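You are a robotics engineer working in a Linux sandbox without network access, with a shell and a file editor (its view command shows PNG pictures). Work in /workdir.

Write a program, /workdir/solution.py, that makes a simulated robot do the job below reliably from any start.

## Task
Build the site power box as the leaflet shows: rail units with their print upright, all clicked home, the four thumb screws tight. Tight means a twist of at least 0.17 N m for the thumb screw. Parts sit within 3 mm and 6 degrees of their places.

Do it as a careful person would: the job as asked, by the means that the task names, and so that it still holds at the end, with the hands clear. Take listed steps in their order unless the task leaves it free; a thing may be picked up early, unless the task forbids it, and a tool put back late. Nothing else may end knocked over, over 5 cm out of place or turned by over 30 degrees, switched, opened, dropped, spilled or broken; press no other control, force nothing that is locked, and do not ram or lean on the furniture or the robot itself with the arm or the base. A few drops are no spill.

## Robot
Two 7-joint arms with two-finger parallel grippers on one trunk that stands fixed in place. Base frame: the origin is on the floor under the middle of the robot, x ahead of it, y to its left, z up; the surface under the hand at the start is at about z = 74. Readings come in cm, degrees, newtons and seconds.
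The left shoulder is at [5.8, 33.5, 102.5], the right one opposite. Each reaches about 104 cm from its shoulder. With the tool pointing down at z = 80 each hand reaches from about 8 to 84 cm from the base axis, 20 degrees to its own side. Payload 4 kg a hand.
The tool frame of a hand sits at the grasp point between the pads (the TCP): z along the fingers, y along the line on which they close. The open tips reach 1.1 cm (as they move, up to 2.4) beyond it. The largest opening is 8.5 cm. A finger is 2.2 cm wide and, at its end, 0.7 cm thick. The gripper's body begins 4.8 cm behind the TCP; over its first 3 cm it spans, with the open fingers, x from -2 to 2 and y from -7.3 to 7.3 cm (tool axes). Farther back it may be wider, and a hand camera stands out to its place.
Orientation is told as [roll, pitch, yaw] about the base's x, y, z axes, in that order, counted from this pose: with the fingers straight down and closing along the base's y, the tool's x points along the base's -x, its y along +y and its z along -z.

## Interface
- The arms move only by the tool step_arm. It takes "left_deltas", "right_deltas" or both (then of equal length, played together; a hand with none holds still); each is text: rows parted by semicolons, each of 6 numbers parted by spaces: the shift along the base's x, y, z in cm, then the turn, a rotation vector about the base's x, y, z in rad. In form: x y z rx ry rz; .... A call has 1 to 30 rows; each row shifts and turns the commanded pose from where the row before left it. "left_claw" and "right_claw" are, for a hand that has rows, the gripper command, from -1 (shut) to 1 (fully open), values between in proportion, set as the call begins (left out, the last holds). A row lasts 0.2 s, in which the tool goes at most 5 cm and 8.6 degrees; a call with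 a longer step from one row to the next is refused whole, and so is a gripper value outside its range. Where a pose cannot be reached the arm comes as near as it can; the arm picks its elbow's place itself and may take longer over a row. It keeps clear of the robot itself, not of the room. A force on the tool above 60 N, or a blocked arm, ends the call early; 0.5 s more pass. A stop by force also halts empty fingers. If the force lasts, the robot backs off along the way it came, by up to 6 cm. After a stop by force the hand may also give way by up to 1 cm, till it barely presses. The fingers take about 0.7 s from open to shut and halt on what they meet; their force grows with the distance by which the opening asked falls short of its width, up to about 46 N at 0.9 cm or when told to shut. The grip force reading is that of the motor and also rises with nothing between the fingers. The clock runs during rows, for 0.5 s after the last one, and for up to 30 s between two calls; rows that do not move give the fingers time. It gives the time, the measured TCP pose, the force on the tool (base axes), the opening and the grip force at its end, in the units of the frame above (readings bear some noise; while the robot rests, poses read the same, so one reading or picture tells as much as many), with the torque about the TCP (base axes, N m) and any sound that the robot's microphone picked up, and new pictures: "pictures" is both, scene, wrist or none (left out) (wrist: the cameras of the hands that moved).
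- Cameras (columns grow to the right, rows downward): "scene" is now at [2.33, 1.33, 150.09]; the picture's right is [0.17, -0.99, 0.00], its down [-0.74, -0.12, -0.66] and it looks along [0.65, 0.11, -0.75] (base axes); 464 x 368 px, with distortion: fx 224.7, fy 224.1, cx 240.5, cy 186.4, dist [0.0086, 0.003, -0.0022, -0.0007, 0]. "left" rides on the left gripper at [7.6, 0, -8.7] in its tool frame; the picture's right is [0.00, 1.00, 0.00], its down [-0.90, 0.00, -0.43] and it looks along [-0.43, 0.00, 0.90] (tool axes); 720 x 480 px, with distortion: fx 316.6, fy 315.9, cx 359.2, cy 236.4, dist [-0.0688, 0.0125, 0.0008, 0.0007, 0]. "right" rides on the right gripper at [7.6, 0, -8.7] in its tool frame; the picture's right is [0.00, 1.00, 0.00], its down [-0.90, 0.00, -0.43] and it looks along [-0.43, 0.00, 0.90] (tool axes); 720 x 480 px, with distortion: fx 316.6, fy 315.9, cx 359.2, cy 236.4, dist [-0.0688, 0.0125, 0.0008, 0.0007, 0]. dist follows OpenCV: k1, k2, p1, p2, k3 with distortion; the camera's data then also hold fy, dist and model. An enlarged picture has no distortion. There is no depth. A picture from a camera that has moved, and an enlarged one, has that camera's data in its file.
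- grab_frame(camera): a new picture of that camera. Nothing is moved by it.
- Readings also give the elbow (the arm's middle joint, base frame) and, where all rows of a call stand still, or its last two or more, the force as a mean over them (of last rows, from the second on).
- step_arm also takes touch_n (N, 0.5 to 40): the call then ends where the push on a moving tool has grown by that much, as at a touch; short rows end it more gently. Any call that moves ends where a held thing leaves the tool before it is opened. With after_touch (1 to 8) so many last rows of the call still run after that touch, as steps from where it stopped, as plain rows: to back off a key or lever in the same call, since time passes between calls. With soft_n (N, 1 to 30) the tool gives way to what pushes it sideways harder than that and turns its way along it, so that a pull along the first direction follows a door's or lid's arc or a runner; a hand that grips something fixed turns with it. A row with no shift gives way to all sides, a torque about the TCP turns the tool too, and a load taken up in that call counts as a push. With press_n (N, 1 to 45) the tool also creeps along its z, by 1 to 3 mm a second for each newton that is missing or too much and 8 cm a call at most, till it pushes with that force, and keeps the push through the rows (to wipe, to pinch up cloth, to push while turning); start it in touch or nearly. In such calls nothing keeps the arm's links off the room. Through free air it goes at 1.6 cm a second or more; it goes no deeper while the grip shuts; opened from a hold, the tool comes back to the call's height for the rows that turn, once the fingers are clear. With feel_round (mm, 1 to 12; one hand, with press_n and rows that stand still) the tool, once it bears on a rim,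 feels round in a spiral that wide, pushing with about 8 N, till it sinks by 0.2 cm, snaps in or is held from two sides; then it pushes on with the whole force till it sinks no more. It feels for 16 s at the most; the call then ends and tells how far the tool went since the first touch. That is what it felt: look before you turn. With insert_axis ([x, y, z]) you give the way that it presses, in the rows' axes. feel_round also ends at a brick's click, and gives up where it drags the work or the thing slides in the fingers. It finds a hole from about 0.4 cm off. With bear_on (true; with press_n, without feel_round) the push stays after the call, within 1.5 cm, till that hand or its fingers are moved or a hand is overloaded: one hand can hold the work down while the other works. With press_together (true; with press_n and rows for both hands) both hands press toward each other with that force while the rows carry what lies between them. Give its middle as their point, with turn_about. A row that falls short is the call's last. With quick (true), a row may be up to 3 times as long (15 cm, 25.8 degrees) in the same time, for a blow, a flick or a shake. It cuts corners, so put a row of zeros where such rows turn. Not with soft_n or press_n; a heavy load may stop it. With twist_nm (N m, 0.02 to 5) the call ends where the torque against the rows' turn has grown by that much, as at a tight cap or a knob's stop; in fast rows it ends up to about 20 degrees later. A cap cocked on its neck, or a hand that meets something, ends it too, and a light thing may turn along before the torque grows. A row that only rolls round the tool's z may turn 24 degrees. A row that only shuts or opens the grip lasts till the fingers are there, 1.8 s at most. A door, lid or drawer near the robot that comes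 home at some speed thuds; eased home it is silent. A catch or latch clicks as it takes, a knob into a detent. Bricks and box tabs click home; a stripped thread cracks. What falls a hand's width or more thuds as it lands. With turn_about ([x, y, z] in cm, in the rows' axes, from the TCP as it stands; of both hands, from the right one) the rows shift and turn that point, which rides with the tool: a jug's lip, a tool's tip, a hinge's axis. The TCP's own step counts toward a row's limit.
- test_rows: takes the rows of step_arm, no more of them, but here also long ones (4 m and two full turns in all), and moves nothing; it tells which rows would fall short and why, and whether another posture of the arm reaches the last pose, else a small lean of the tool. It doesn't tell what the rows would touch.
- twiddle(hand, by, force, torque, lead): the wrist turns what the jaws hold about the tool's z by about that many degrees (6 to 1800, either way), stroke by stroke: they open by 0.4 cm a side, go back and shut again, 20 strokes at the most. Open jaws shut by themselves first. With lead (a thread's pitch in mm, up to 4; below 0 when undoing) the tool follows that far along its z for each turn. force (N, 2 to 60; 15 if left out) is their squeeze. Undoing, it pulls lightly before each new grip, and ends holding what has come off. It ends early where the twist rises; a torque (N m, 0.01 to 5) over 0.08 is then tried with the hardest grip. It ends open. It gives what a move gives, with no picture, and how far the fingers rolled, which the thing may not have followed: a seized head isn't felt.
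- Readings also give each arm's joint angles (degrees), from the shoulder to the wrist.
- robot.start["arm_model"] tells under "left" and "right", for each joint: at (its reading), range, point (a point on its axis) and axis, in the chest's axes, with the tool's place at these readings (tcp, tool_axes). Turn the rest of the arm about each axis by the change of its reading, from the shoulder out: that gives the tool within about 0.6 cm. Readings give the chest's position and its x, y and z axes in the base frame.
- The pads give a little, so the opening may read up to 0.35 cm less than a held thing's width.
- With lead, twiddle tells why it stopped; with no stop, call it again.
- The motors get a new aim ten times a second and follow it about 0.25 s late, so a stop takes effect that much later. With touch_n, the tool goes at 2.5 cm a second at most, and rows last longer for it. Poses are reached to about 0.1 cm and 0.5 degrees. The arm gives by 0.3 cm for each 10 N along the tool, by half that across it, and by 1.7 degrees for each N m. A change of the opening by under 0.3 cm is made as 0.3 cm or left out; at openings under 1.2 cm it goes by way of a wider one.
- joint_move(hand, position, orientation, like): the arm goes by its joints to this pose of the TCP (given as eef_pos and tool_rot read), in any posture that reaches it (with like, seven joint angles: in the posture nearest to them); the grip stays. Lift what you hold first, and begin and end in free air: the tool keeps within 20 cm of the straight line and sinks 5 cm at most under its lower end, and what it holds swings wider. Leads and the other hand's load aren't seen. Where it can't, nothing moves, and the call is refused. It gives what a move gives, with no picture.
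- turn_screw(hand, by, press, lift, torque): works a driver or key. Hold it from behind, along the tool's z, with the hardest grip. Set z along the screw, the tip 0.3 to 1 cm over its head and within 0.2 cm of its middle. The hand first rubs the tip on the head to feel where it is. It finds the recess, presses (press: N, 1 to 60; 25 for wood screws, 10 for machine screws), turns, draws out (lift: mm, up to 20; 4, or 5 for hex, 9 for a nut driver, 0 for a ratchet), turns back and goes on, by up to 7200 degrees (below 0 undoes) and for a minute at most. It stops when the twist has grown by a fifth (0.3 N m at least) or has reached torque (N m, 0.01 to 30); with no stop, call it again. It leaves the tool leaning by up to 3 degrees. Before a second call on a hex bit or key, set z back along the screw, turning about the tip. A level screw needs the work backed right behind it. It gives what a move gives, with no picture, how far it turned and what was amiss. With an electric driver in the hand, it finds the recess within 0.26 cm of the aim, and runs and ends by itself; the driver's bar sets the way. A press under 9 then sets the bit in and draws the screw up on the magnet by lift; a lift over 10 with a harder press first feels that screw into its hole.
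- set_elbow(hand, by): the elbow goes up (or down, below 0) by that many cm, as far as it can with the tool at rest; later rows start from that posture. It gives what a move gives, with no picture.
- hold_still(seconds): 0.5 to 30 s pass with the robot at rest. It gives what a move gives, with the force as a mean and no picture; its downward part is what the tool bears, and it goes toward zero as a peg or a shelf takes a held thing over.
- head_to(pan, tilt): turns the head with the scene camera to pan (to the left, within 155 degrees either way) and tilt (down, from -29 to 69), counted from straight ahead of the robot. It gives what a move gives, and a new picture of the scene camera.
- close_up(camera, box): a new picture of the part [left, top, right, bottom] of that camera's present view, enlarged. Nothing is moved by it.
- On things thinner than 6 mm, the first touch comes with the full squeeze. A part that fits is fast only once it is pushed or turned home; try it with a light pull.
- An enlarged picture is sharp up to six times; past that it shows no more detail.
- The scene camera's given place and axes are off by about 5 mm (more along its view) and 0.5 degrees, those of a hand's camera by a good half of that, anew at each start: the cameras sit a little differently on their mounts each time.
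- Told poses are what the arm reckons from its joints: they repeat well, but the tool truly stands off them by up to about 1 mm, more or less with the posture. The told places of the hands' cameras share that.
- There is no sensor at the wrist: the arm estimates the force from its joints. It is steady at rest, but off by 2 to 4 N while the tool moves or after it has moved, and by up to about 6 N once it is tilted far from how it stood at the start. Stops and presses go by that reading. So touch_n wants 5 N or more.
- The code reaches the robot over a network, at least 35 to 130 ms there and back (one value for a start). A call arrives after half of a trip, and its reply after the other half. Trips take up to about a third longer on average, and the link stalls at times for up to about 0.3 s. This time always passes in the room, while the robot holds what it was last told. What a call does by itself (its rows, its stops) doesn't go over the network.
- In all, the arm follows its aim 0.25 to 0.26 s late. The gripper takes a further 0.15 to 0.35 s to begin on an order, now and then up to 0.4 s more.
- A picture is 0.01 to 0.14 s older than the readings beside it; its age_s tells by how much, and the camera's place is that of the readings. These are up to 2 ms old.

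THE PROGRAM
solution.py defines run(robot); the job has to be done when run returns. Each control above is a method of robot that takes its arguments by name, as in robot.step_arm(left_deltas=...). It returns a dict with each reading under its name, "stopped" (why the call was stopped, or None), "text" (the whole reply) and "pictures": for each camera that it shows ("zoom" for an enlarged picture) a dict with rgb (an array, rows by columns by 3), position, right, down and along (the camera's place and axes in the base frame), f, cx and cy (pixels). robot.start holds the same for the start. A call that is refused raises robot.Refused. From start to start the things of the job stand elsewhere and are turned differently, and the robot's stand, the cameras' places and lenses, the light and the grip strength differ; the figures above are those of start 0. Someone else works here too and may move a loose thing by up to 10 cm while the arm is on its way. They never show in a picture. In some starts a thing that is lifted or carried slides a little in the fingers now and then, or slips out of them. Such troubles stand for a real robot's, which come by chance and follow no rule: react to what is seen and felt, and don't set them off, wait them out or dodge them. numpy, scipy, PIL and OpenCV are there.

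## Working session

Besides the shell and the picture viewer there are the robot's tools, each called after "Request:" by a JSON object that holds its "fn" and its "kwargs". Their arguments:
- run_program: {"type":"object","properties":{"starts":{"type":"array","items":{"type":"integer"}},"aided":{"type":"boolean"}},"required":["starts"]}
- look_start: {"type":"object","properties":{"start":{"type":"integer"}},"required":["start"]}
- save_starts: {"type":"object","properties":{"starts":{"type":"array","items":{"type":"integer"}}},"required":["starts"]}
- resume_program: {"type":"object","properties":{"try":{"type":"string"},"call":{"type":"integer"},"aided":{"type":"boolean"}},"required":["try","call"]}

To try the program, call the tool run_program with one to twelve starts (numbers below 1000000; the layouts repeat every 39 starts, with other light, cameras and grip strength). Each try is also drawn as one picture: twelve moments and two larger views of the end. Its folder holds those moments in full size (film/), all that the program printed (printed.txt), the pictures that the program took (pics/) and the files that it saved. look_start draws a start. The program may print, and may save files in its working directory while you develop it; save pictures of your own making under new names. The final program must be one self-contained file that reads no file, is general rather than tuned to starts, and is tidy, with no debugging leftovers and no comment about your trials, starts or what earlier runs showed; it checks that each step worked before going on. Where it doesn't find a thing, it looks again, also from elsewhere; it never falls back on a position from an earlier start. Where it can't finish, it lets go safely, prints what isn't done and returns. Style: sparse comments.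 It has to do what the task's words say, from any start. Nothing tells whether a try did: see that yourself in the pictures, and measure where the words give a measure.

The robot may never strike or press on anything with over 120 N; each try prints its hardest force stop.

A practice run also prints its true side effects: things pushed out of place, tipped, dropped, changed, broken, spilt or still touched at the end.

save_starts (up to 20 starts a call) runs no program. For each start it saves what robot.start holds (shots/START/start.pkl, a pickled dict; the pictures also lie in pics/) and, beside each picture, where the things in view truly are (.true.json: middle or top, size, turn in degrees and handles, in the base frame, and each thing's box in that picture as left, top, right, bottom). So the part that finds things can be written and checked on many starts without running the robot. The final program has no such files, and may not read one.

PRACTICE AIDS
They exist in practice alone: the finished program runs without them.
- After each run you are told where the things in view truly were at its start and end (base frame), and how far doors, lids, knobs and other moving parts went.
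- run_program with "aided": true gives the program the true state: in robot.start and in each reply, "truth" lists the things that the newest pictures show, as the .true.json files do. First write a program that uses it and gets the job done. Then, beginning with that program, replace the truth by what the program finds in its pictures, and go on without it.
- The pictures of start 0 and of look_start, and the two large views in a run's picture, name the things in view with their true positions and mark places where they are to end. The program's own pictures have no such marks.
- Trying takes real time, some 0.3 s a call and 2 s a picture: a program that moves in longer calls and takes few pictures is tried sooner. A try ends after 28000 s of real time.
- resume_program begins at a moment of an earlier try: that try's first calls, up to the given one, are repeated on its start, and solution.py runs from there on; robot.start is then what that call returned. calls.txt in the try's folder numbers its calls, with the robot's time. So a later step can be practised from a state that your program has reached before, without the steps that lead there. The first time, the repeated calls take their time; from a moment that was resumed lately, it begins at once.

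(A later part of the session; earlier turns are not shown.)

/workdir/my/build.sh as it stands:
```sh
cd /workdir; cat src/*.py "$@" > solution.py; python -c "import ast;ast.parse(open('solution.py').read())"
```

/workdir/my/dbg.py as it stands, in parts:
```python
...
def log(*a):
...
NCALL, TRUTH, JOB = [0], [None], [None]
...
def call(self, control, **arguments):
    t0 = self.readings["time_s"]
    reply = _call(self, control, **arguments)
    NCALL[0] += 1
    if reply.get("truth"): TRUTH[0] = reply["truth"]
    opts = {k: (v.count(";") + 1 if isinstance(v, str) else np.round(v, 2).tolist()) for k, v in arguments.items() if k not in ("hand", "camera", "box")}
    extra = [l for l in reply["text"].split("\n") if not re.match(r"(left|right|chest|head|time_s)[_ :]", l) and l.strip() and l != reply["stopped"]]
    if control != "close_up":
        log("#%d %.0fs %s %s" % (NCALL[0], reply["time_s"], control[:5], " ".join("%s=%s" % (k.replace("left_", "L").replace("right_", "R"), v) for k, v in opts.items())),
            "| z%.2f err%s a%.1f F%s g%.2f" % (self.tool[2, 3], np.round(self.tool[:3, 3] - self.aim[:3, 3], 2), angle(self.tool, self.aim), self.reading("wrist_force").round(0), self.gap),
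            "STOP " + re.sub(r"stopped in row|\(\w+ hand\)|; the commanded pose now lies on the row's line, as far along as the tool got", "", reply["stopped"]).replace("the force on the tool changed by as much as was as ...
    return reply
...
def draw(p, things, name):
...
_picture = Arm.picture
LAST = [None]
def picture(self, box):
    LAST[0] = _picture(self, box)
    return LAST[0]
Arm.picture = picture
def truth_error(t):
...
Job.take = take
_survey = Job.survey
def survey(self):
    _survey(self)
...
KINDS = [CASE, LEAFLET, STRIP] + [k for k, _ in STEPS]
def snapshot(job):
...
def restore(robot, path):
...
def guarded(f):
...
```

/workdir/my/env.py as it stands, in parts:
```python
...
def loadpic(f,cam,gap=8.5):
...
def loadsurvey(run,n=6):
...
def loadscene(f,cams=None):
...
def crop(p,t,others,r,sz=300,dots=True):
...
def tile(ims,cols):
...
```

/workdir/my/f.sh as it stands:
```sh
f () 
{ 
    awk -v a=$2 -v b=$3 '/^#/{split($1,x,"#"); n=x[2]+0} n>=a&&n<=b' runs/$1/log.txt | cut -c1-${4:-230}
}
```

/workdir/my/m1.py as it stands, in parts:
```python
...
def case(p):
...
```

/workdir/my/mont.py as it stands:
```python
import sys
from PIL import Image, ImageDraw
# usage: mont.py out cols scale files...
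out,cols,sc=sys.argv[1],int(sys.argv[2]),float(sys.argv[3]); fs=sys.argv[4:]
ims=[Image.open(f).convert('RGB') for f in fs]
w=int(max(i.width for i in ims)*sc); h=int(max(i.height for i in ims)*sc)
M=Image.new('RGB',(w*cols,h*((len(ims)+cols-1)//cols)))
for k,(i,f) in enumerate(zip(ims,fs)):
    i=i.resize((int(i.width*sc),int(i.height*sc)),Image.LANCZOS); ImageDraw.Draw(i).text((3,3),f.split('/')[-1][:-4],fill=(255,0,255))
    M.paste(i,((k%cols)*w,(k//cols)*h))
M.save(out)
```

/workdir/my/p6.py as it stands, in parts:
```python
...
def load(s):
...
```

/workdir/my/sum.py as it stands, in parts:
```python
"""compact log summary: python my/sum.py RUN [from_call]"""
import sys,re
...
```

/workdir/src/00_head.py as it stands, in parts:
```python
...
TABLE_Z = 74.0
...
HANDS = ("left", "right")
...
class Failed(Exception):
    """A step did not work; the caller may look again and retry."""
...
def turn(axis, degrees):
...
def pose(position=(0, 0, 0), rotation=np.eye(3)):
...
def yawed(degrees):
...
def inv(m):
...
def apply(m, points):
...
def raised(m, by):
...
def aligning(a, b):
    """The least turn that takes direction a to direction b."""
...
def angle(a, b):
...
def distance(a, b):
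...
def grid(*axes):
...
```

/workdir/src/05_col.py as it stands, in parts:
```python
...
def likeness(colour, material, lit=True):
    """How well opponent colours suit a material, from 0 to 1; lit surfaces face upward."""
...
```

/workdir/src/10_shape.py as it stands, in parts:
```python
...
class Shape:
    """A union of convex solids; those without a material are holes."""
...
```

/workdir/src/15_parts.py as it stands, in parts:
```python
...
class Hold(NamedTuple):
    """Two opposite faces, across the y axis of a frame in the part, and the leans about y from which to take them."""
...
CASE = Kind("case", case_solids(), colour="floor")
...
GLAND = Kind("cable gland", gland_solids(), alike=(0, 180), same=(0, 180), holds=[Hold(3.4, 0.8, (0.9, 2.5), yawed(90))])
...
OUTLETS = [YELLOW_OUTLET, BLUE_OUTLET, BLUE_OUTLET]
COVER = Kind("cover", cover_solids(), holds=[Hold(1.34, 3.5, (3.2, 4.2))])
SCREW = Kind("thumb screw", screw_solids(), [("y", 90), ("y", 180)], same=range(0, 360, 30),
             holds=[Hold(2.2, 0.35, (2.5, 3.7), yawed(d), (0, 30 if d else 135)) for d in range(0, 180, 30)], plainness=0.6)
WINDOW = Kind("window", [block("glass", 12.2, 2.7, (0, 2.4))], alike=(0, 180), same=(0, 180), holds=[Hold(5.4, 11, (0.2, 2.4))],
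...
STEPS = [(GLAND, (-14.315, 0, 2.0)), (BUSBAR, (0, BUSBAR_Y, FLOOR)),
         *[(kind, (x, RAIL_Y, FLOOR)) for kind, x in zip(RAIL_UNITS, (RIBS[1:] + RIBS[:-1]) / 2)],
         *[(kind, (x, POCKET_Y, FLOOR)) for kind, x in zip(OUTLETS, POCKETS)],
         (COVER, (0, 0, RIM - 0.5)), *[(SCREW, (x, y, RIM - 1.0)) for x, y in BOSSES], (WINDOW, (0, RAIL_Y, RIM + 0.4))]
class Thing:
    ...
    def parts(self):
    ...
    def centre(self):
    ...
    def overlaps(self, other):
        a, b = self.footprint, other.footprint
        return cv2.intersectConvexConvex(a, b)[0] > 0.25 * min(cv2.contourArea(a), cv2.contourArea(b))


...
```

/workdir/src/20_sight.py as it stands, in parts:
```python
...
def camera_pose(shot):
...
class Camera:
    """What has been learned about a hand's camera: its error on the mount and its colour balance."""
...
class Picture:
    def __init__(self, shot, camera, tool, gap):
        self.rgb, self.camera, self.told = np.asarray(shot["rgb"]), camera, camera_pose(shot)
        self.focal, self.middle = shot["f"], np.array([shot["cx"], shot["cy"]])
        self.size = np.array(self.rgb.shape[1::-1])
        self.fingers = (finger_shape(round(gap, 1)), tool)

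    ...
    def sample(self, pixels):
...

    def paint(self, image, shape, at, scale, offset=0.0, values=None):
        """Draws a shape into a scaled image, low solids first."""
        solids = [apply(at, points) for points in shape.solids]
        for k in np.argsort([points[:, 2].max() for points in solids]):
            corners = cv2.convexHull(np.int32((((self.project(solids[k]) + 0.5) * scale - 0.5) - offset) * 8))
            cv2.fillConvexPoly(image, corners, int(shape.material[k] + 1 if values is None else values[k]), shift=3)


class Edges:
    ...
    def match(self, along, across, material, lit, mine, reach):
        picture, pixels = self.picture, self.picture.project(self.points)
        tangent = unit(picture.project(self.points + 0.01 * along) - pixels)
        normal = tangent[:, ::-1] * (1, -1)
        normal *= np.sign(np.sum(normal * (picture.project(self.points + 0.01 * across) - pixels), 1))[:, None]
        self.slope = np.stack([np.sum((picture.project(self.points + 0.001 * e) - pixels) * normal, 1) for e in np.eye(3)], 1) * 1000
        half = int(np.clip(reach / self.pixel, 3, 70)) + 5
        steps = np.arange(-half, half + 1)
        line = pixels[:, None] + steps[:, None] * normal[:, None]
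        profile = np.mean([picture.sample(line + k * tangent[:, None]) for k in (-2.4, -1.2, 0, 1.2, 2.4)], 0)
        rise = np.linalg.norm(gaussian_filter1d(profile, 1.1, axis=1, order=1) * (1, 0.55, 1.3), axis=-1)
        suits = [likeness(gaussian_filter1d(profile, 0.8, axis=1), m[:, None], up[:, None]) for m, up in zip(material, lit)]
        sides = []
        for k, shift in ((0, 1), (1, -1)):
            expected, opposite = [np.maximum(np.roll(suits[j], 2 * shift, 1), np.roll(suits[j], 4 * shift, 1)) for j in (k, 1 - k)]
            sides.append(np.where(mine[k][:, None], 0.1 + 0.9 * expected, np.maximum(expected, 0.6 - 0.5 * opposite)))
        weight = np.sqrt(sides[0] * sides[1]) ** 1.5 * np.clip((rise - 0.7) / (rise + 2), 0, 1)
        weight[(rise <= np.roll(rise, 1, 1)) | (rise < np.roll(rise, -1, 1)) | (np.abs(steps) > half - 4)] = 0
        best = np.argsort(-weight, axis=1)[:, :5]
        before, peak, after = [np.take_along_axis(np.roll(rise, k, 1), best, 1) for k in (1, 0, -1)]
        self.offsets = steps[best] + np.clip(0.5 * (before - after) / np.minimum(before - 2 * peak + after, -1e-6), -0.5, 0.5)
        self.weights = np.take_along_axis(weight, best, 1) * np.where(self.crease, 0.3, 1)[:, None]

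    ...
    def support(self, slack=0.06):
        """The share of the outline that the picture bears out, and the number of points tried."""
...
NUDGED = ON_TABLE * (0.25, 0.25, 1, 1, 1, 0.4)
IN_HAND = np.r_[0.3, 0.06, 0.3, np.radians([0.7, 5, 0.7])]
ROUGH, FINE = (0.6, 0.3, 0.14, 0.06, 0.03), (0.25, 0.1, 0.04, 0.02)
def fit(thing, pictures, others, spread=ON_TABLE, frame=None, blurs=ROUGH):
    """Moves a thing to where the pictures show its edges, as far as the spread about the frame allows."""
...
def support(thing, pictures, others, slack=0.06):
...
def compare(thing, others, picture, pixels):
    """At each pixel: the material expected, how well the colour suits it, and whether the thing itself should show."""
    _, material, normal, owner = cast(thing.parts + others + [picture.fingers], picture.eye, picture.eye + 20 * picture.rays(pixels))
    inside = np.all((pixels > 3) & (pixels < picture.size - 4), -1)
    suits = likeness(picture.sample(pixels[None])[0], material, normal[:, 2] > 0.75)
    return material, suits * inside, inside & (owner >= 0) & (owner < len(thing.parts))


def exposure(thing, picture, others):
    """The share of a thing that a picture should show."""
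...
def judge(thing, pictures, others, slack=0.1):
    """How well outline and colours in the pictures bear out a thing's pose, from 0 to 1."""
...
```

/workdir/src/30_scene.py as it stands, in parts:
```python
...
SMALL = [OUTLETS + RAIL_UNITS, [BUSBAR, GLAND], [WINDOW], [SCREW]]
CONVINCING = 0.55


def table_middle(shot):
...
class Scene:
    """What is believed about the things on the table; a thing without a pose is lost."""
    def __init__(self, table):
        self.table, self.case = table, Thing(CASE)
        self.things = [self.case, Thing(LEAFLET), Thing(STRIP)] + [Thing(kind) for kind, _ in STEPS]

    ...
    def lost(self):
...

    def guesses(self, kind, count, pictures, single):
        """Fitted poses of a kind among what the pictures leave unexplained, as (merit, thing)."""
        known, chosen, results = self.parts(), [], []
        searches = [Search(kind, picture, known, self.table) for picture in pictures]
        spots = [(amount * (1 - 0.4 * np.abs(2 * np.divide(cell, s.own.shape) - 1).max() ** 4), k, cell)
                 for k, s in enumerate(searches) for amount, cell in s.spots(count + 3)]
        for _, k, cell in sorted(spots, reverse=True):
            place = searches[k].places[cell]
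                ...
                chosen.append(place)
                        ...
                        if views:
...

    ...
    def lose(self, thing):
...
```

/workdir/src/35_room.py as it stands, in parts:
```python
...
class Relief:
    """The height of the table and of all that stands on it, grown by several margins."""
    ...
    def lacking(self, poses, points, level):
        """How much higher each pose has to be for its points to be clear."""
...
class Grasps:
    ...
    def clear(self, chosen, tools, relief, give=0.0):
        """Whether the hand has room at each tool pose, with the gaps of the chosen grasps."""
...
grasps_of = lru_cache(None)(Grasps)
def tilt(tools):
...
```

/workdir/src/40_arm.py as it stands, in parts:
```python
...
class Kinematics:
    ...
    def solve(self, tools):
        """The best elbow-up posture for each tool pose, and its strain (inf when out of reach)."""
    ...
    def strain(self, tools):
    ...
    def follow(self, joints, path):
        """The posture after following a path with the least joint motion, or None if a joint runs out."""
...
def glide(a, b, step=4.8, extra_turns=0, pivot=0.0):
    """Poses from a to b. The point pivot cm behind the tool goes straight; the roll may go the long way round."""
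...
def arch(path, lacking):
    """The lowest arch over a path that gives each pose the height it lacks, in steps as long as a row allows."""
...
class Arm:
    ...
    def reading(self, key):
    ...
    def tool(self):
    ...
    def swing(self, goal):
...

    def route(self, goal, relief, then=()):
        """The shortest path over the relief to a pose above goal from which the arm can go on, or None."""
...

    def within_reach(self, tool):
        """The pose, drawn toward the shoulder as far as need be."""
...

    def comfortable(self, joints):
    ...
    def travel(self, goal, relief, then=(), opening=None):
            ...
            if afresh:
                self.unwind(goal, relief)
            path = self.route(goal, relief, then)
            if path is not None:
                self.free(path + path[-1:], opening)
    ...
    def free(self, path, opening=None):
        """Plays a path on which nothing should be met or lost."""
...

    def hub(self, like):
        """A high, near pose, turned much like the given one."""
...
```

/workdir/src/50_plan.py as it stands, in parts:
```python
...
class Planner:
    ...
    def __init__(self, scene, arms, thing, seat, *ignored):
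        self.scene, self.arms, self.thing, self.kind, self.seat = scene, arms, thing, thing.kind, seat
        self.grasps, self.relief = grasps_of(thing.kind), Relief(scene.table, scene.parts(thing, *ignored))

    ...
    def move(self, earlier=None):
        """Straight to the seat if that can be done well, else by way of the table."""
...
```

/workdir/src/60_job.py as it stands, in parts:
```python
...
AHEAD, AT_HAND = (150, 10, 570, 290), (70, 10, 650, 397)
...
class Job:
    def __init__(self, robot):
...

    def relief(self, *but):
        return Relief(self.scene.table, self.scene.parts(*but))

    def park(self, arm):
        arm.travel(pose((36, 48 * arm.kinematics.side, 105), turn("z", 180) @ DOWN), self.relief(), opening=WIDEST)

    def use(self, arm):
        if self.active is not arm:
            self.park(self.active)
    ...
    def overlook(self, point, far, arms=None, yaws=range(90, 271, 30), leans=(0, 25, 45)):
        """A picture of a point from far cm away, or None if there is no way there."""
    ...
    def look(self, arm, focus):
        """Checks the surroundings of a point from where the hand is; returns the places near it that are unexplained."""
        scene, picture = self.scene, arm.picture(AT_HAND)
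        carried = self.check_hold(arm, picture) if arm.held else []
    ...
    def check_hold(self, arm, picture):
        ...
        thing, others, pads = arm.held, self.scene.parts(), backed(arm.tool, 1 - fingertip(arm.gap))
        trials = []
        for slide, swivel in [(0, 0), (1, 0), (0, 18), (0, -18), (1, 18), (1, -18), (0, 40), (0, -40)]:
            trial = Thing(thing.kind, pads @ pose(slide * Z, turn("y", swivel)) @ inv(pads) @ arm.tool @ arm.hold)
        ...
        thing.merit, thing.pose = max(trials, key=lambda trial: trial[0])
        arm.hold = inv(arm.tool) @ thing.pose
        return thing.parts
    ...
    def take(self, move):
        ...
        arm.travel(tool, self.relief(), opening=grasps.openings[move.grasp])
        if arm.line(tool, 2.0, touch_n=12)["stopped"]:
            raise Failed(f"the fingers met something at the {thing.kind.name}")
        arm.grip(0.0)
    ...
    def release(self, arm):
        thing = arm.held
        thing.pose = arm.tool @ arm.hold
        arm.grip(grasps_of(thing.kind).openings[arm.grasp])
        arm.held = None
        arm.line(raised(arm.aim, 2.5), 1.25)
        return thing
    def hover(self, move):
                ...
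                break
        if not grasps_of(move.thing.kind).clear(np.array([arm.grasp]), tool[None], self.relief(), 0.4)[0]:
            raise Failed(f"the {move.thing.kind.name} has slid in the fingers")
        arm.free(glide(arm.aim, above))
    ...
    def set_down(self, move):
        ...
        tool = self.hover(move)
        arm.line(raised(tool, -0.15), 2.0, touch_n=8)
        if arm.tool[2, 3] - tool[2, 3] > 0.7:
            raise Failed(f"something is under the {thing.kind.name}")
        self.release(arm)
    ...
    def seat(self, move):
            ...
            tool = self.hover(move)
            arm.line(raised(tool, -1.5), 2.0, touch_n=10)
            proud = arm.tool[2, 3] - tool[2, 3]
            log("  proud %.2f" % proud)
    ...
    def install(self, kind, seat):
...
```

View /workdir/my/m.png

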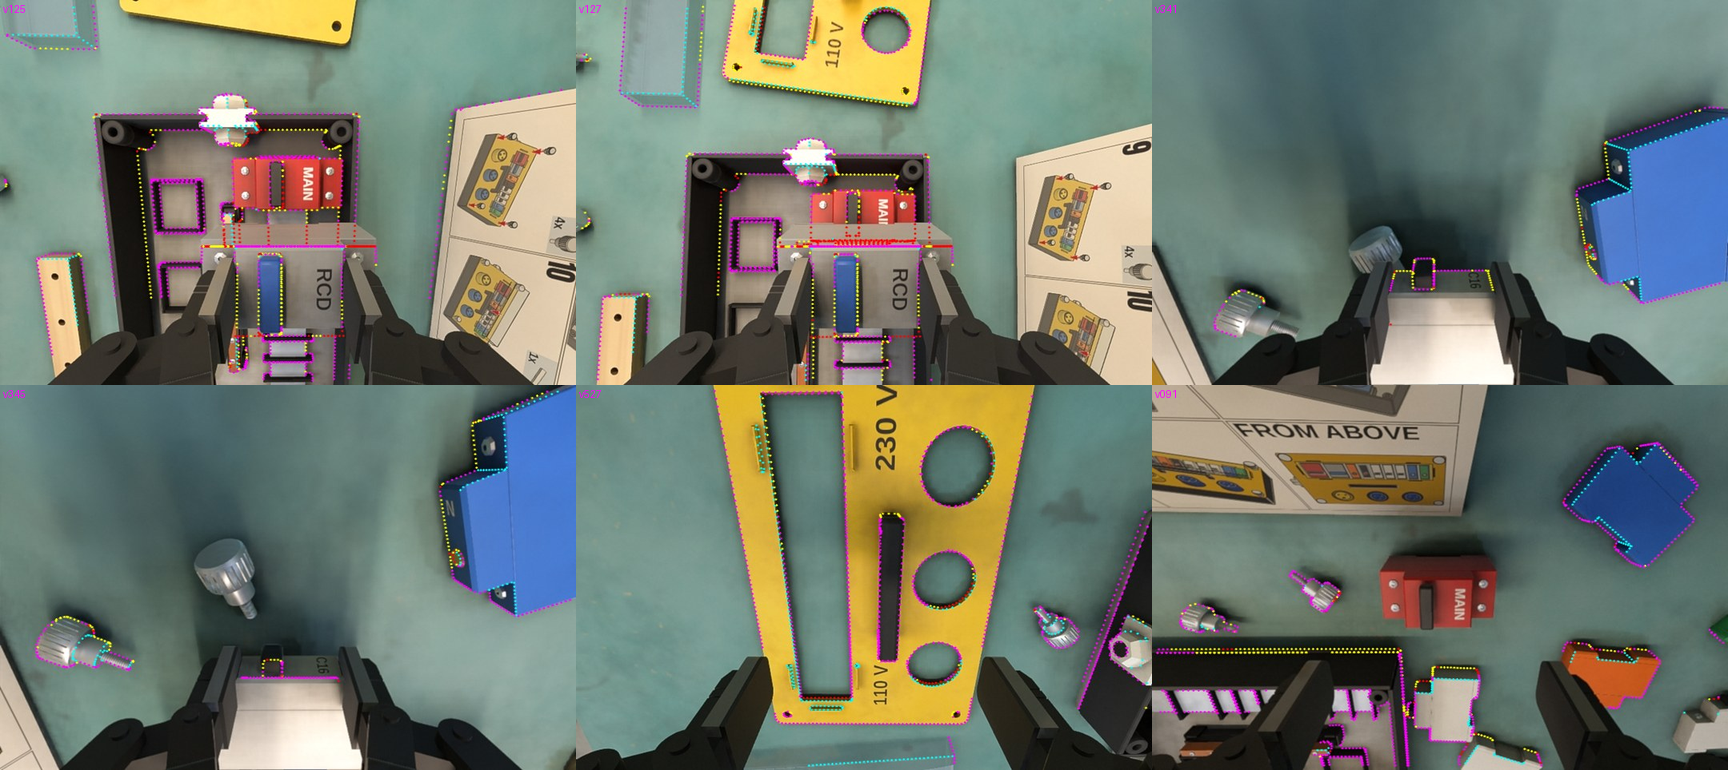

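```bash
cd /workdir; . my/f.sh; df -h . | tail -1; for s in 2 3 7 29; do grep SURVEY runs/011_start$s/log.txt | grep -oE "(thumb|window)[^;]*" | tr '\n' ';'; grep " cam" runs/011_start$s/log.txt | tr '\n' ' '; echo; done; f 011_start2 33 66 | grep -E "look|FAIL|TAKE"; echo; f 011_start3 30 66 | grep -E "look|FAIL|TAKE"; grep -E "look" runs/011_start3/log.txt | grep -oE "v[0-9]+ |thumb[^;]*;?" | tr '\n' ' ' | cut -c1-1500
```

```text
/dev/vda        252G  2.1G   80G   3% /
thumb  0.83o [ 69 -23  75];thumb  0.74o [44 16 75];thumb  0.62o [40  7 75];thumb  0.64o [36 15 75];window 0.67o [40 35 75]; cam [0.76 0.79 0.81] [-0.21  0.03  0.09] [-0.2  0.5  0.1]  cam [0.98 0.99 1.02] [ 0.18  0.09 -0.37] [-0.1 -0.1 -0.1] 
thumb  0.85o [76 -8 75];thumb  0.81o [39 38 75];thumb  0.67o [40 23 75];thumb  0.34o [34 -7 75];window 0.88o [48 46 75]; cam [0.86 0.92 0.96] [-0.11  0.03  0.12] [-0.   0.4 -0.1]  cam [0.95 1.01 1.02] [-0.07 -0.17 -0.16] [-0.1  0.  -0.1] 
thumb  0.78o [56 17 75];thumb  0.75o [40  4 75];thumb  0.68o [39  9 75];thumb  0.87o [ 39 -18  75];window 0.78o [37 34 75]; cam [1.01 0.99 1.  ] [-0.33  0.12  0.26] [-0.1 -0.6  0.1]  cam [1.11 1.13 1.13] [-0.23 -0.09 -0.05] [-0.4  0.2 -0.1] 
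thumb  0.81o [63  6 75];thumb  0.81o [63  6 75];thumb  0.79o [66 -3 75];thumb  0.65o [ 30 -14  75];window 0.82o [33 36 75]; cam [0.9  0.95 0.98] [-0.13 -0.08 -0.44] [-0.  0.  0.]  cam [1.06 1.1  1.14] [0.2  0.03 0.13] [0.3 0.1 0. ] 
  look v034 odd [] screw  0.75 d0.07o ; cable  0.87 d0.08o e[-0.1  0.1  0. ]; blue o 0.60 d0.00 e[-0.1  0.1  0. ]; thumb  0.84 d0.06o ; thumb  0.75 d0.05o 
TAKE cable gland left cost 0.9 w3.4 tilt 0/0 [33.35  3.87 74.  ] t0 h146 -> seat
FAILED the fingers did not close on the cable gland
  look v040 odd [array([35., -1., 76.])] screw  0.64 d0.19o ; cable  0.00 LOST; blue o 0.65 d0.00 e[-0.1  0.1  0. ]; thumb  0.78 d0.09o ; thumb  0.60 d0.13o 
  look v066 odd [] screw  0.97 d0.15o ; cable  0.84 d0.07o e[-0.   0.1  0. ]; blue o 0.73 d0.04o e[-0.1  0.1  0. ]; thumb  0.87 d0.07o 
TAKE cable gland left cost 0.9 w3.4 tilt 0/0 [35.07 -0.98 74.  ] t0 h148 -> seat

  look v052 odd [] screw  0.77 d0.11o ; cable  0.65 d0.05o e[ 0. -0.  0.]; thumb  0.58 d0.03o ; window 0.61 d0.18o 
TAKE cable gland left cost 0.9 w3.4 tilt 0/0 [48.51 24.09 74.  ] t0 h94 -> seat
  look v058 odd [] case 0.83 d0.08o e[ 0.1 -0.   0. ]; cover 0.80 d0.07o e[-0.  0. -0.]; window 0.00 LOST
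  look v067 odd [] case 0.93 d0.00o e[ 0.1 -0.   0. ]; screw  0.83 d0.31o ; busbar 0.48 d0.04o e[ 0.  -0.  -0.1]; yellow 0.79 d0.00 e[-0.1 -0.   0. ]
TAKE busbar left cost 1.2 w1.0 tilt 0/0 [38.52  6.66 74.  ] t0 h61 -> seat
v052  thumb  0.58 d0.03o ; v058  v067  v073  v080  thumb  0.86 d0.07o  v086  v094  v100  v106  v112  v119  thumb  0.82 d0.12o ; v125  v127  v131  v135  v137  v139  v143  thumb  0.71 d0.03o ; v145  thumb  0.74 d0.04o ; v151  thumb  0.73 d0.05o ; thumb  0.81 d0.03o ; v157  v165  v171  v177  thumb  0.69 d0.06o ; v181  thumb  0.64 d0.02o ; v214  thumb  0.94 d0.00o ; thumb  0.68 d0.09o ; v220  thumb  0.66 d0.16o  v226  thumb  0.63 d0.16o ; v232  v239  v245  v251  v257  v259  v265  thumb  0.67 d0.02o ; v271  v278  v284  v292  v298  v305  v311  v319  v325  thumb  0.72 d0.02o  v329  thumb  0.90 d0.05o  v335  thumb  0.88 d0.04o ; v341  thumb  0.65 d0.07o  v345  thumb  0.72 d0.09o  v349  thumb  0.71 d0.05o  
```

```bash
cd /workdir; ls runs/011_start2/*.pkl | head -3; ls runs/011_start2/pics/0[3-6]*zoom.png | tr '\n' ' '; cat > my/q4.py <<'E'
exec(open('/workdir/my/env.py').read())
pics,cams=loadsurvey('011_start2'); S=loadscene(sorted(glob.glob('/workdir/runs/011_start2/s*.pkl'))[0],cams)
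g=[t for t in S.known if t.kind is GLAND][0]; S.lose(g)
z=[f for f in sorted(glob.glob('/workdir/runs/011_start2/pics/*_zoom.png')) if 40<int(f.split('/')[-1][:3])<66]
T=Thing(GLAND,pose((35.07,-.98,74),turn('z',148))); ims=[]
for f in z:
    p=loadpic(f[:-4],cams[1])
    if exposure(T,p,S.parts())>.2:
        u=copy.copy(T); fit(u,[p],S.parts())
        print(f[-12:],'exp %.2f'%exposure(T,p,S.parts()),'judge %.2f sup %.2f'%(judge(u,[p],S.parts()),support(u,[p],S.parts(),.1)[0]),[(round(m,2),g.centre.round()) for m,g in S.guesses(GLAND,1,[p],False)]); ims.append(crop(p,u,S.parts(),60,300))
tile(ims,4)
E
python my/q4.py
```

```text
runs/011_start2/s032.pkl
runs/011_start2/s038.pkl
runs/011_start2/s077.pkl
runs/011_start2/pics/030_zoom.png runs/011_start2/pics/033_zoom.png runs/011_start2/pics/035_zoom.png runs/011_start2/pics/038_zoom.png runs/011_start2/pics/041_zoom.png runs/011_start2/pics/043_zoom.png runs/011_start2/pics/051_zoom.png runs/011_start2/pics/053_zoom.png runs/011_start2/pics/055_zoom.png runs/011_start2/pics/058_zoom.png runs/011_start2/pics/060_zoom.png runs/011_start2/pics/062_zoom.png runs/011_start2/pics/065_zoom.png runs/011_start2/pics/067_zoom.png 041_zoom.png exp 1.00 judge 0.00 sup 0.06 [(np.float64(0.74), array([33.,  4., 76.])), (np.float64(0.08), array([28., -2., 76.])), (np.float64(0.1), array([28., 15., 76.]))]
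043_zoom.png exp 1.00 judge 0.04 sup 0.16 [(np.float64(0.87), array([33.,  4., 76.])), (np.float64(0.1), array([28.,  1., 76.])), (np.float64(0.1), array([28., -8., 76.])), (np.float64(0.06), array([28., 19., 76.]))]
051_zoom.png exp 1.00 judge 0.77 sup 0.85 [(np.float64(0.77), array([35., -1., 76.]))]
053_zoom.png exp 1.00 judge 0.90 sup 0.96 [(np.float64(0.9), array([35., -1., 76.]))]
055_zoom.png exp 1.00 judge 0.75 sup 0.78 [(np.float64(0.75), array([35., -1., 76.])), (np.float64(0.09), array([28.,  8., 76.]))]
```

View /workdir/my/m.png

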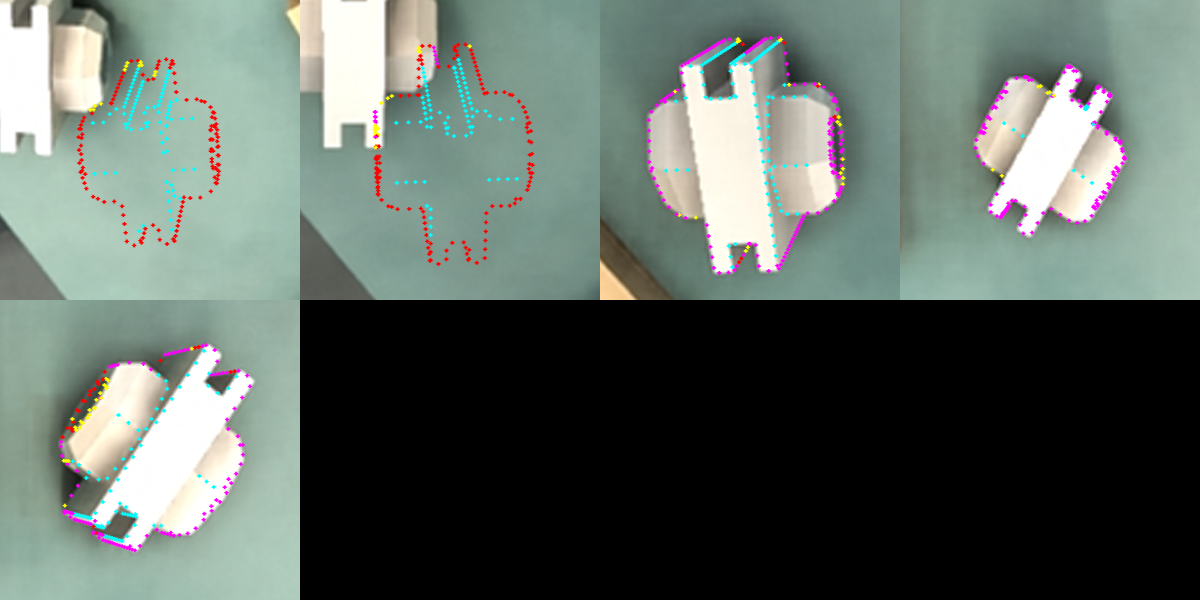

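```bash
cd /workdir; cat > my/ed.py <<'E'
def sub(f,a,b):
    import glob
    f=glob.glob('/workdir/src/'+f+'*')[0] if f[0].isdigit() else '/workdir/'+f
    s=open(f).read(); assert s.count(a)==1,(f,s.count(a),a); open(f,'w').write(s.replace(a,b))
def between(f,a,b,new):
    import glob
    f=glob.glob('/workdir/src/'+f+'*')[0] if f[0].isdigit() else '/workdir/'+f
    s=open(f).read(); i=s.index(a); j=s.index(b,i+1) if b else len(s); open(f,'w').write(s[:i]+new+s[j:])
E
cd my; python - <<'E'
from ed import *
sub('15','holds=[Hold(1.34, 3.5, (3.2, 4.2))])','holds=[Hold(1.34, 3.5, (3.2, 4.2), pose((0, -1.1, 0)))])')
sub('15','for d in range(0, 180, 30)], plainness=0.6)','for d in range(0, 180, 30)], plainness=0.8)')
sub('15','''        a, b = self.footprint, other.footprint
''','''        a, b = self.footprint, other.footprint + np.float32([0.013, 0.007])
''')
sub('20','''    def __init__(self, shot, camera, tool, gap):
        self.rgb, self.camera, self.told = np.asarray(shot["rgb"]), camera, camera_pose(shot)
''','''    def __init__(self, shot, camera, tool, gap, shadow=0.25):
        self.rgb, self.camera, self.told, self.shadow = np.asarray(shot["rgb"]), camera, camera_pose(shot), shadow
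''')
sub('20','''    def paint(self, image''','''    def suits(self, colour, material, lit):
        """How well colours suit materials, allowing for the hand's own shadow."""
        return np.maximum(likeness(colour, material, lit), self.shadow * likeness(colour, material, False))

    def paint(self, image''')
sub('20','suits = [likeness(gaussian_filter1d(profile','suits = [picture.suits(gaussian_filter1d(profile')
sub('20','suits = likeness(picture.sample(pixels[None])[0]','suits = picture.suits(picture.sample(pixels[None])[0]')
sub('20','IN_HAND = np.r_[0.3, 0.06, 0.3, np.radians([0.7, 5, 0.7])]','IN_HAND = np.r_[0.12, 0.05, 0.1, np.radians([0.4, 0.8, 0.4])]\nSLID = IN_HAND * (3, 1, 4, 1, 7, 1)')
sub('40','''    def picture(self, box):
        reply = self.call("close_up", camera=self.name, box=list(box))
        return Picture(reply["pictures"]["zoom"], self.camera, self.tool, self.gap)
''','''    def picture(self, box, shadow=0.25):
        reply = self.call("close_up", camera=self.name, box=list(box))
        return Picture(reply["pictures"]["zoom"], self.camera, self.tool, self.gap, shadow)

    def lower(self, goal, force, near):
        """Goes toward goal until the hand is near it or is stopped twice at one place."""
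        stop = None
        while self.line(goal, 2.0, touch_n=force)["stopped"] and not self.emptied and distance(self.tool, goal) > near:
            if stop is not None and distance(stop, self.tool) < 0.3:
                break
            stop = self.tool
        return distance(self.tool, goal) <= near and not self.emptied
''')
between('40','    def route(self, goal','    def within_reach','''    def route(self, start, joints, goal, relief, then):
        """The shortest path over the relief to a pose above goal from which the arm can go on, or None."""
        bulk, best = self.bulk, None
        for extra_turns in (0, 1, -1):
            line = np.array([start] + glide(start, goal, 1.5, extra_turns, self.kinematics.hand))
            over = arch(line, relief.lacking(line, bulk, 3))
            path = (glide(start, over[0], 3.0) if distance(start, over[0]) > 0.1 else []) + over[1:]
            if best is None or len(path) < len(best):
                reached = self.kinematics.follow(joints, path + [goal, *then])
                if reached is not None and self.comfortable(reached):
                    best = path
        return best

''')
sub('40','''                self.unwind(goal, relief)
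            path = self.route(goal, relief, then)
''','''                self.unwind(goal, relief, then)
            path = self.route(self.aim, self.reading("joint angles"), goal, relief, then)
''')
between('40','    def hub(self, like)',None,'''    def hubs(self, like):
        """High, near poses that are turned much like the given one, the easiest first."""
        level = pose((0, 0, 0), aligning(like[:3, 2], -Z) @ like[:3, :3])
        turns = np.concatenate([yawed([0, -20, 20]) @ level, pose(rotation=like[None, :3, :3])])
        hubs = (pose(grid([42, 50], self.kinematics.side * np.array([5, 20, 35, 50]), [101]))[:, None] @ turns).reshape(-1, 4, 4)
        costs = self.kinematics.strain(hubs) + distance(hubs, like) / 20 + angle(hubs, like) / 40 + (hubs[:, 0, 3] - 42) / 8
        return hubs[np.argsort(costs)[:np.isfinite(costs).sum()]]

    def unwind(self, goal, relief, then):
        """Takes a fresh posture, high above the table, from which goal can be reached."""
        fit_for_goal = (hub for hub in self.hubs(goal)[:12] if self.route(hub, self.kinematics.solve(hub)[0], goal, relief, then))
        fresh = next(fit_for_goal, None)
        if fresh is None:
            raise Failed(f"the {self.name} arm finds no way")
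        inward = pose((42, self.kinematics.side * np.clip(self.aim[1, 3] * self.kinematics.side, 15, 50), 101), self.aim[:3, :3])
        joints = self.reading("joint angles")
        paths = (self.route(self.aim, joints, hub, relief, ()) for hub in [*self.hubs(self.aim)[:6], inward])
        self.free(next(filter(None, paths), None) or glide(self.aim, raised(self.aim, max(0, 101 - self.aim[2, 3]))))
        self.swing(fresh)
''')
sub('60','scene, picture = self.scene, arm.picture(AT_HAND)','scene, picture = self.scene, arm.picture(AT_HAND, shadow=1.0)')
between('60','        trials = []\n        for slide','        arm.hold = inv(arm.tool) @ thing.pose','''        thing.pose = arm.tool @ arm.hold
        fit(thing, [picture], others, IN_HAND, pads, FINE)
        thing.merit = judge(thing, [picture], others)
''')
between('60','        if arm.line(tool, 2.0, touch_n=12)','            raise Failed(f"the fingers met','        if not arm.lower(tool, 12, 0.3):\n')
sub('60','''        if not grasps_of(move.thing.kind).clear(np.array([arm.grasp]), tool[None], self.relief(), 0.4)[0]:
''','''        planned = move.goal @ move.hold
        slid = distance(tool, planned) > 0.5 or angle(tool, planned) > 5
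        if slid and not grasps_of(move.thing.kind).clear(np.array([arm.grasp]), tool[None], self.relief(), 0.4)[0]:
''')
sub('60','''        arm.line(raised(tool, -0.15), 2.0, touch_n=8)
        if arm.tool[2, 3] - tool[2, 3] > 0.7:
            raise Failed''','''        if not arm.lower(raised(tool, -0.15), 10, 0.8):
            self.scene.block(move.goal)
            raise Failed''')
sub('60','''            arm.line(raised(tool, -1.5), 2.0, touch_n=10)
''','''            arm.lower(raised(tool, -1.5), 10, 2.2)
''')
sub('30','''        self.table, self.case = table, Thing(CASE)
''','''        self.table, self.case, self.blocked = table, Thing(CASE), []
''')
sub('30','''    def guesses(self''','''    def relief(self, *but):
        return Relief(self.table, self.parts(*but) + self.blocked)

    def block(self, place):
        """Keeps away from a place at which something unseen was felt."""
        self.blocked.append((UNSEEN, pose(np.r_[place[:2, 3], TABLE_Z])))

    def guesses(self''')
sub('30','CONVINCING = 0.55\n','CONVINCING = 0.55\nUNSEEN = Shape([block("black", 3, 3, (0, 0.3))])\n')
sub('50','Relief(scene.table, scene.parts(thing, *ignored))','scene.relief(thing, *ignored)')
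sub('60','''    def relief(self, *but):
        return Relief(self.scene.table, self.scene.parts(*but))

''','')
s=open('/workdir/src/60_job.py').read().replace('self.relief()','self.scene.relief()'); open('/workdir/src/60_job.py','w').write(s)
sub('my/dbg.py','''"| z%.2f err%s a%.1f F%s g%.2f" % (self.tool[2, 3], np.round(self.tool[:3, 3] - self.aim[:3, 3], 2), angle(self.tool, self.aim), self.reading("wrist_force").round(0), self.gap),''','''"| %s t%.0f F%s g%.2f" % (self.tool[:3, 3].round(2), tilt(self.tool), self.reading("wrist_force").round(0), self.gap),''')
sub('my/dbg.py','''def picture(self, box):
    LAST[0] = _picture(self, box)
''','''def picture(self, box, shadow=0.25):
    p = LAST[0] = _picture(self, box, shadow)
    d = dict(png=cv2.imencode(".png", p.rgb)[1], told=p.told, f=p.focal, cx=p.middle[0], cy=p.middle[1], tool=self.tool, gap=self.gap, shadow=shadow, arm=self.name,
             held=self.held and KINDS.index(self.held.kind), hold=self.hold, planned=self.held and inv(grasps_of(self.held.kind).tools[self.grasp]), truth=TRUTH[0], snap=snapshot(JOB[0]))
    pickle.dump(d, open("p%03d.pkl" % NCALL[0], "wb"))
''')
sub('my/dbg.py','''_survey = Job.survey
''','''_init = Job.__init__
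def init(self, robot):
    _init(self, robot); JOB[0] = self
Job.__init__ = init
_search, _lose = Scene.search, Scene.lose
def search(self, *a, **k):
    before = self.lost; _search(self, *a, **k)
    if len(before) < 8: log("NOTE search@%d" % NCALL[0], " ".join("%s:%s" % (t.kind.name[:5], "-" if t.pose is None else "%.2f%s" % (t.merit, t.centre.round().astype(int))) for t in before))
def lose(self, thing):
    log("NOTE lost@%d %s %.2f" % (NCALL[0], thing.kind.name[:5], getattr(thing, "merit", None) or 0)); _lose(self, thing)
Scene.search, Scene.lose = search, lose
_survey = Job.survey
''')
sub('my/sum.py',"        elif 'LOST' in l: out+=' LOST@%d %s'%(n,re.findall(r'(\\w+ ?\\w*) +(\\S+) LOST',l))\n","")
E
cd ..; cat >> my/env.py <<'E'
def scene_of(d):
    S=Scene(d['table']); S.things=[]
    for k,p,o,h in d['things']:
        t=S.case if KINDS[k] is CASE else Thing(KINDS[k]); t.pose,t.oriented=p,o; S.things.append(t)
    S.case.seated=[(KINDS[k],p) for k,p in d['seated']]
    return S
def loaddump(f):
    d=pickle.load(open(f,'rb')); c=Camera(); c.correction,c.gain=d['snap']['arms'][HANDS.index(d['arm'])][:2]; T=d['told']
    p=Picture(dict(rgb=cv2.imdecode(d['png'],1),position=T[:3,3],right=T[:3,0],down=T[:3,1],along=T[:3,2],f=d['f'],cx=d['cx'],cy=d['cy']),c,d['tool'],d['gap'],d['shadow'])
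    return p,scene_of(d['snap']),d
E
cat > my/e2.py <<'E'
def run(robot):
    def f():
        job=restore(robot,'/workdir/runs/011_start7/s524.pkl')
        job.install(COVER, pose(STEPS[14][1]))
        arm=job.active
        for yaw in (180,120):
            p=job.overlook(job.scene.case.centre,30,[arm],[yaw],[25]); draw(p,job.scene.known,'v%03d.jpg'%NCALL[0])
        job.install(SCREW, pose(STEPS[15][1]))
        arm=job.active
        p=job.overlook(apply(job.scene.case.pose,STEPS[15][1]),22,[arm],leans=[45]); draw(p,job.scene.known,'v%03d.jpg'%NCALL[0])
        pickle.dump(snapshot(job), open("s%03d.pkl" % NCALL[0], "wb"))
    guarded(f)
E
bash my/build.sh my/dbg.py my/e2.py
```

```text
(no output)
```

Request:
{"fn": "resume_program", "kwargs": {"try": "011_start7", "call": 524, "aided": true}}

```text
start 7: the program ran to its end; ended at 1025 s after 38 calls; force stops 0; side effects: none; picture: runs/012_start7/film.png
truly, at the start (base frame, cm): power box case middle [56.7, -3.0, 76.7], turned -85.0 degrees; copper busbar middle [34.6, -5.6, 75.4], turned -89.0 degrees; cable gland middle [33.0, 13.9, 75.7], turned 178.0 degrees; power box cover middle [58.7, 31.0, 76.2], turned 3.0 degrees; main switch middle [65.3, -24.3, 75.8], turned 64.0 degrees; earth leakage trip middle [49.5, -37.1, 75.8], turned 64.0 degrees; surge arrester middle [66.3, -54.1, 74.9], turned -112.0 degrees; supply lamp middle [59.4, -33.8, 74.9], turned -162.0 degrees; circuit breaker middle [50.7, -26.2, 77.4], turned -84.0 degrees; circuit breaker middle [68.4, -33.5, 74.9], turned -88.0 degrees; circuit breaker middle [36.1, -41.2, 74.9], turned 160.0 degrees; neutral block middle [65.3, -43.0, 74.9], turned 95.0 degrees; earth block middle [41.0, -25.2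, 74.9], turned -180.0 degrees; yellow site outlet middle [32.8, -22.9, 76.6], turned -103.0 degrees; blue site outlet middle [36.0, -52.9, 76.6], turned -92.0 degrees; blue site outlet middle [46.3, -56.8, 76.6], turned -73.0 degrees
truly, at the end (base frame, cm): power box case middle [56.7, -3.0, 76.7], turned -86.0 degrees; copper busbar middle [56.0, -3.0, 76.0], turned 95.0 degrees; cable gland middle [55.7, 11.3, 77.7], turned 95.0 degrees; power box cover middle [56.8, -3.0, 81.0], turned -85.0 degrees; main switch middle [60.2, 7.0, 78.0], turned -86.0 degrees; earth leakage trip middle [60.5, 3.0, 78.0], turned -86.0 degrees; surge arrester middle [60.7, -0.1, 77.6], turned -86.0 degrees; supply lamp middle [60.9, -2.3, 77.6], turned -85.0 degrees; circuit breaker middle [61.1, -4.5, 78.0], turned -85.0 degrees; circuit breaker middle [61.2, -6.7, 78.0], turned -85.0 degrees; circuit breaker middle [61.4, -8.8, 78.0], turned -86.0 degrees; neutral block middle [61.6, -11.0, 77.6], turned -86.0 degrees; earth block middle [61.7, -13.2, 77.6], turned -86.0 degrees; yellow site outlet middle [50.8, 4.2, 78.5], turned -86.0 degrees; blue site outlet middle [51.9, -11.0, 78.5], turned -85.0 degrees; blue site outlet middle [51.3, -3.4, 78.5], turned -85.0 degrees
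calls 562 cpu 8 real 728
```

```bash
cd /workdir; cut -c1-220 runs/012_start7/log.txt; python my/mont.py my/m.png 3 0.85 $(ls runs/012_start7/v*.jpg | tail -6)
```

```text
== cover at call 524 cpu 1 real 656
#525 959s step_ Rdeltas=15 Rclaw=1.0 | [ 35.98 -47.94 104.93] t0 F[ 2.  0. -0.] g8.52  
#526 962s step_ Ldeltas=9 Lclaw=1.0 | [58.76 29.92 87.49] t0 F[0. 0. 0.] g8.52  
  look v527 odd [] cover 0.84 d0.05o e[ 0.   0.1 -0. ]; thumb  0.89 d0.04o ; window 0.96 d0.10o 
TAKE cover left cost 1.0 w1.3 tilt 0/0 [58.71 31.08 74.  ] t0 h3 -> seat
#528 964s step_ Ldeltas=2 Lclaw=-0.43 | [58.8  30.07 82.82] t0 F[ 0. -0. -1.] g2.44  
#529 966s step_ Ldeltas=2 touch_n=12 | [58.72 29.96 79.48] t0 F[ 1.  0. -0.] g2.44  
#530 967s step_ Ldeltas=1 Lclaw=-1.0 | [58.72 29.97 79.51] t0 F[ 0. -0. -0.] g1.40  
#531 968s step_ Ldeltas=2 | [58.71 29.99 81.04] t0 F[ 1.  0. -5.] g1.40  
#532 972s step_ Ldeltas=14 | [55.6  -2.99 89.93] t0 F[-0. -0. -4.] g1.40  
  look v533 odd [] case 0.50 d0.07o e[0. 0. 0.]; screw  0.98 d0.14o 
  hold 0.91 [ 0.05  0.02 -0.06] [-0.1 -0.1  0.2] e[-0.   0.   0.1]
#534 974s step_ Ldeltas=1 | [55.61 -2.97 89.91] t0 F[-0. -0. -4.] g1.40  
#535 977s step_ Ldeltas=4 touch_n=10 | [55.69 -3.03 84.44] t0 F[-0.  0. -1.] g1.40 STOP  4 : touch 
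  proud 0.05
#536 978s step_ Ldeltas=1 Lclaw=-0.43 | [55.69 -3.04 84.44] t0 F[-1.  1.  0.] g2.44  
#537 979s step_ Ldeltas=2 | [55.63 -2.99 86.92] t0 F[ 1.  0. -0.] g2.44  
#538 983s step_ Ldeltas=14 Lclaw=1.0 | [45.84 -2.83 94.59] t25 F[1. 0. 0.] g8.52  
#540 986s step_ Ldeltas=9 Lclaw=1.0 | [51.38  6.49 94.7 ] t25 F[ 0. -1.  0.] g8.52  
== thumb screw at call 541 cpu 4 real 686
#542 993s step_ Ldeltas=16 Lclaw=1.0 | [42.17  9.95 84.42] t30 F[-0. -0. -1.] g8.52  
  look v543 odd [] screw  1.00 d0.18o ; thumb  0.85 d0.10o ; thumb  0.80 d0.11o ; window 0.84 d0.15o 
TAKE thumb screw left cost 3.3 w2.2 tilt 30/60 [36.71  8.75 75.1 ] t90 h11 -> seat
#544 994s step_ Ldeltas=2 Lclaw=-0.23 | [40.77  9.52 80.8 ] t30 F[ 0. -0. -1.] g3.29  
#545 997s step_ Ldeltas=2 touch_n=12 | [40.77  9.58 76.97] t30 F[-0.  0.  0.] g3.29  
#546 998s step_ Ldeltas=1 Lclaw=-1.0 | [40.72  9.58 76.95] t30 F[-0.  1. -0.] g2.16  
#547 999s step_ Ldeltas=2 | [40.78  9.57 78.47] t30 F[-0. -2. -1.] g2.16  
#548 1003s step_ Ldeltas=15 | [46.21  8.64 86.65] t60 F[ 2.  1. -2.] g2.16  
  look v549 odd [] 
  hold 0.51 [-0.02  0.05 -0.08] [ 0.1 -0.2 -0.2] 
#550 1004s step_ Ldeltas=1 | [46.29  8.64 86.62] t60 F[ 2.  1. -2.] g2.16  
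#551 1006s step_ Ldeltas=3 touch_n=10 | [46.33  8.66 83.84] t60 F[2. 0. 0.] g2.16 STOP  2 : touch 
#552 1007s step_ Ldeltas=2 touch_n=10 | [46.25  8.64 83.82] t60 F[ 2.  0. -1.] g2.16 STOP  1 : touch 
  proud 1.36
#553 1008s step_ Ldeltas=3 | [46.26  8.71 86.56] t60 F[ 1.  1. -1.] g2.16  
  look v554 odd [] 
  hold 0.52 [-0.01 -0.    0.  ] [ 0.1 -0.3 -0.2] 
#555 1009s step_ Ldeltas=1 | [46.33  8.61 86.55] t60 F[ 1.  2. -1.] g2.16  
#556 1012s step_ Ldeltas=3 touch_n=10 | [46.2   8.58 83.06] t60 F[-1.  0.  0.] g2.16 STOP  3 : touch 
  proud 0.60
#557 1013s step_ Ldeltas=1 Lclaw=-0.23 | [46.31  8.65 83.  ] t59 F[ 1.  0. -1.] g3.31  
#558 1014s step_ Ldeltas=2 | [46.29  8.61 85.55] t59 F[ 1.  1. -1.] g3.31  
#559 1016s step_ Ldeltas=5 | [ 50.05   4.93 101.03] t59 F[ 1. -0. -2.] g3.31  
#560 1023s joint position=[42.0, 20.0, 101.0] orientation=[-0.0, 45.0, 90.0] like=[-13.9, 17.5, 0.0, 111.4, -46.3, 71.8, 127.3] | [ 41.98  20.02 101.02] t45 F[ 1. -0.  0.] g3.31  
#561 1025s step_ Ldeltas=5 Lclaw=1.0 | [47.79 21.53 84.96] t45 F[ 0. -1.  1.] g8.52  
```

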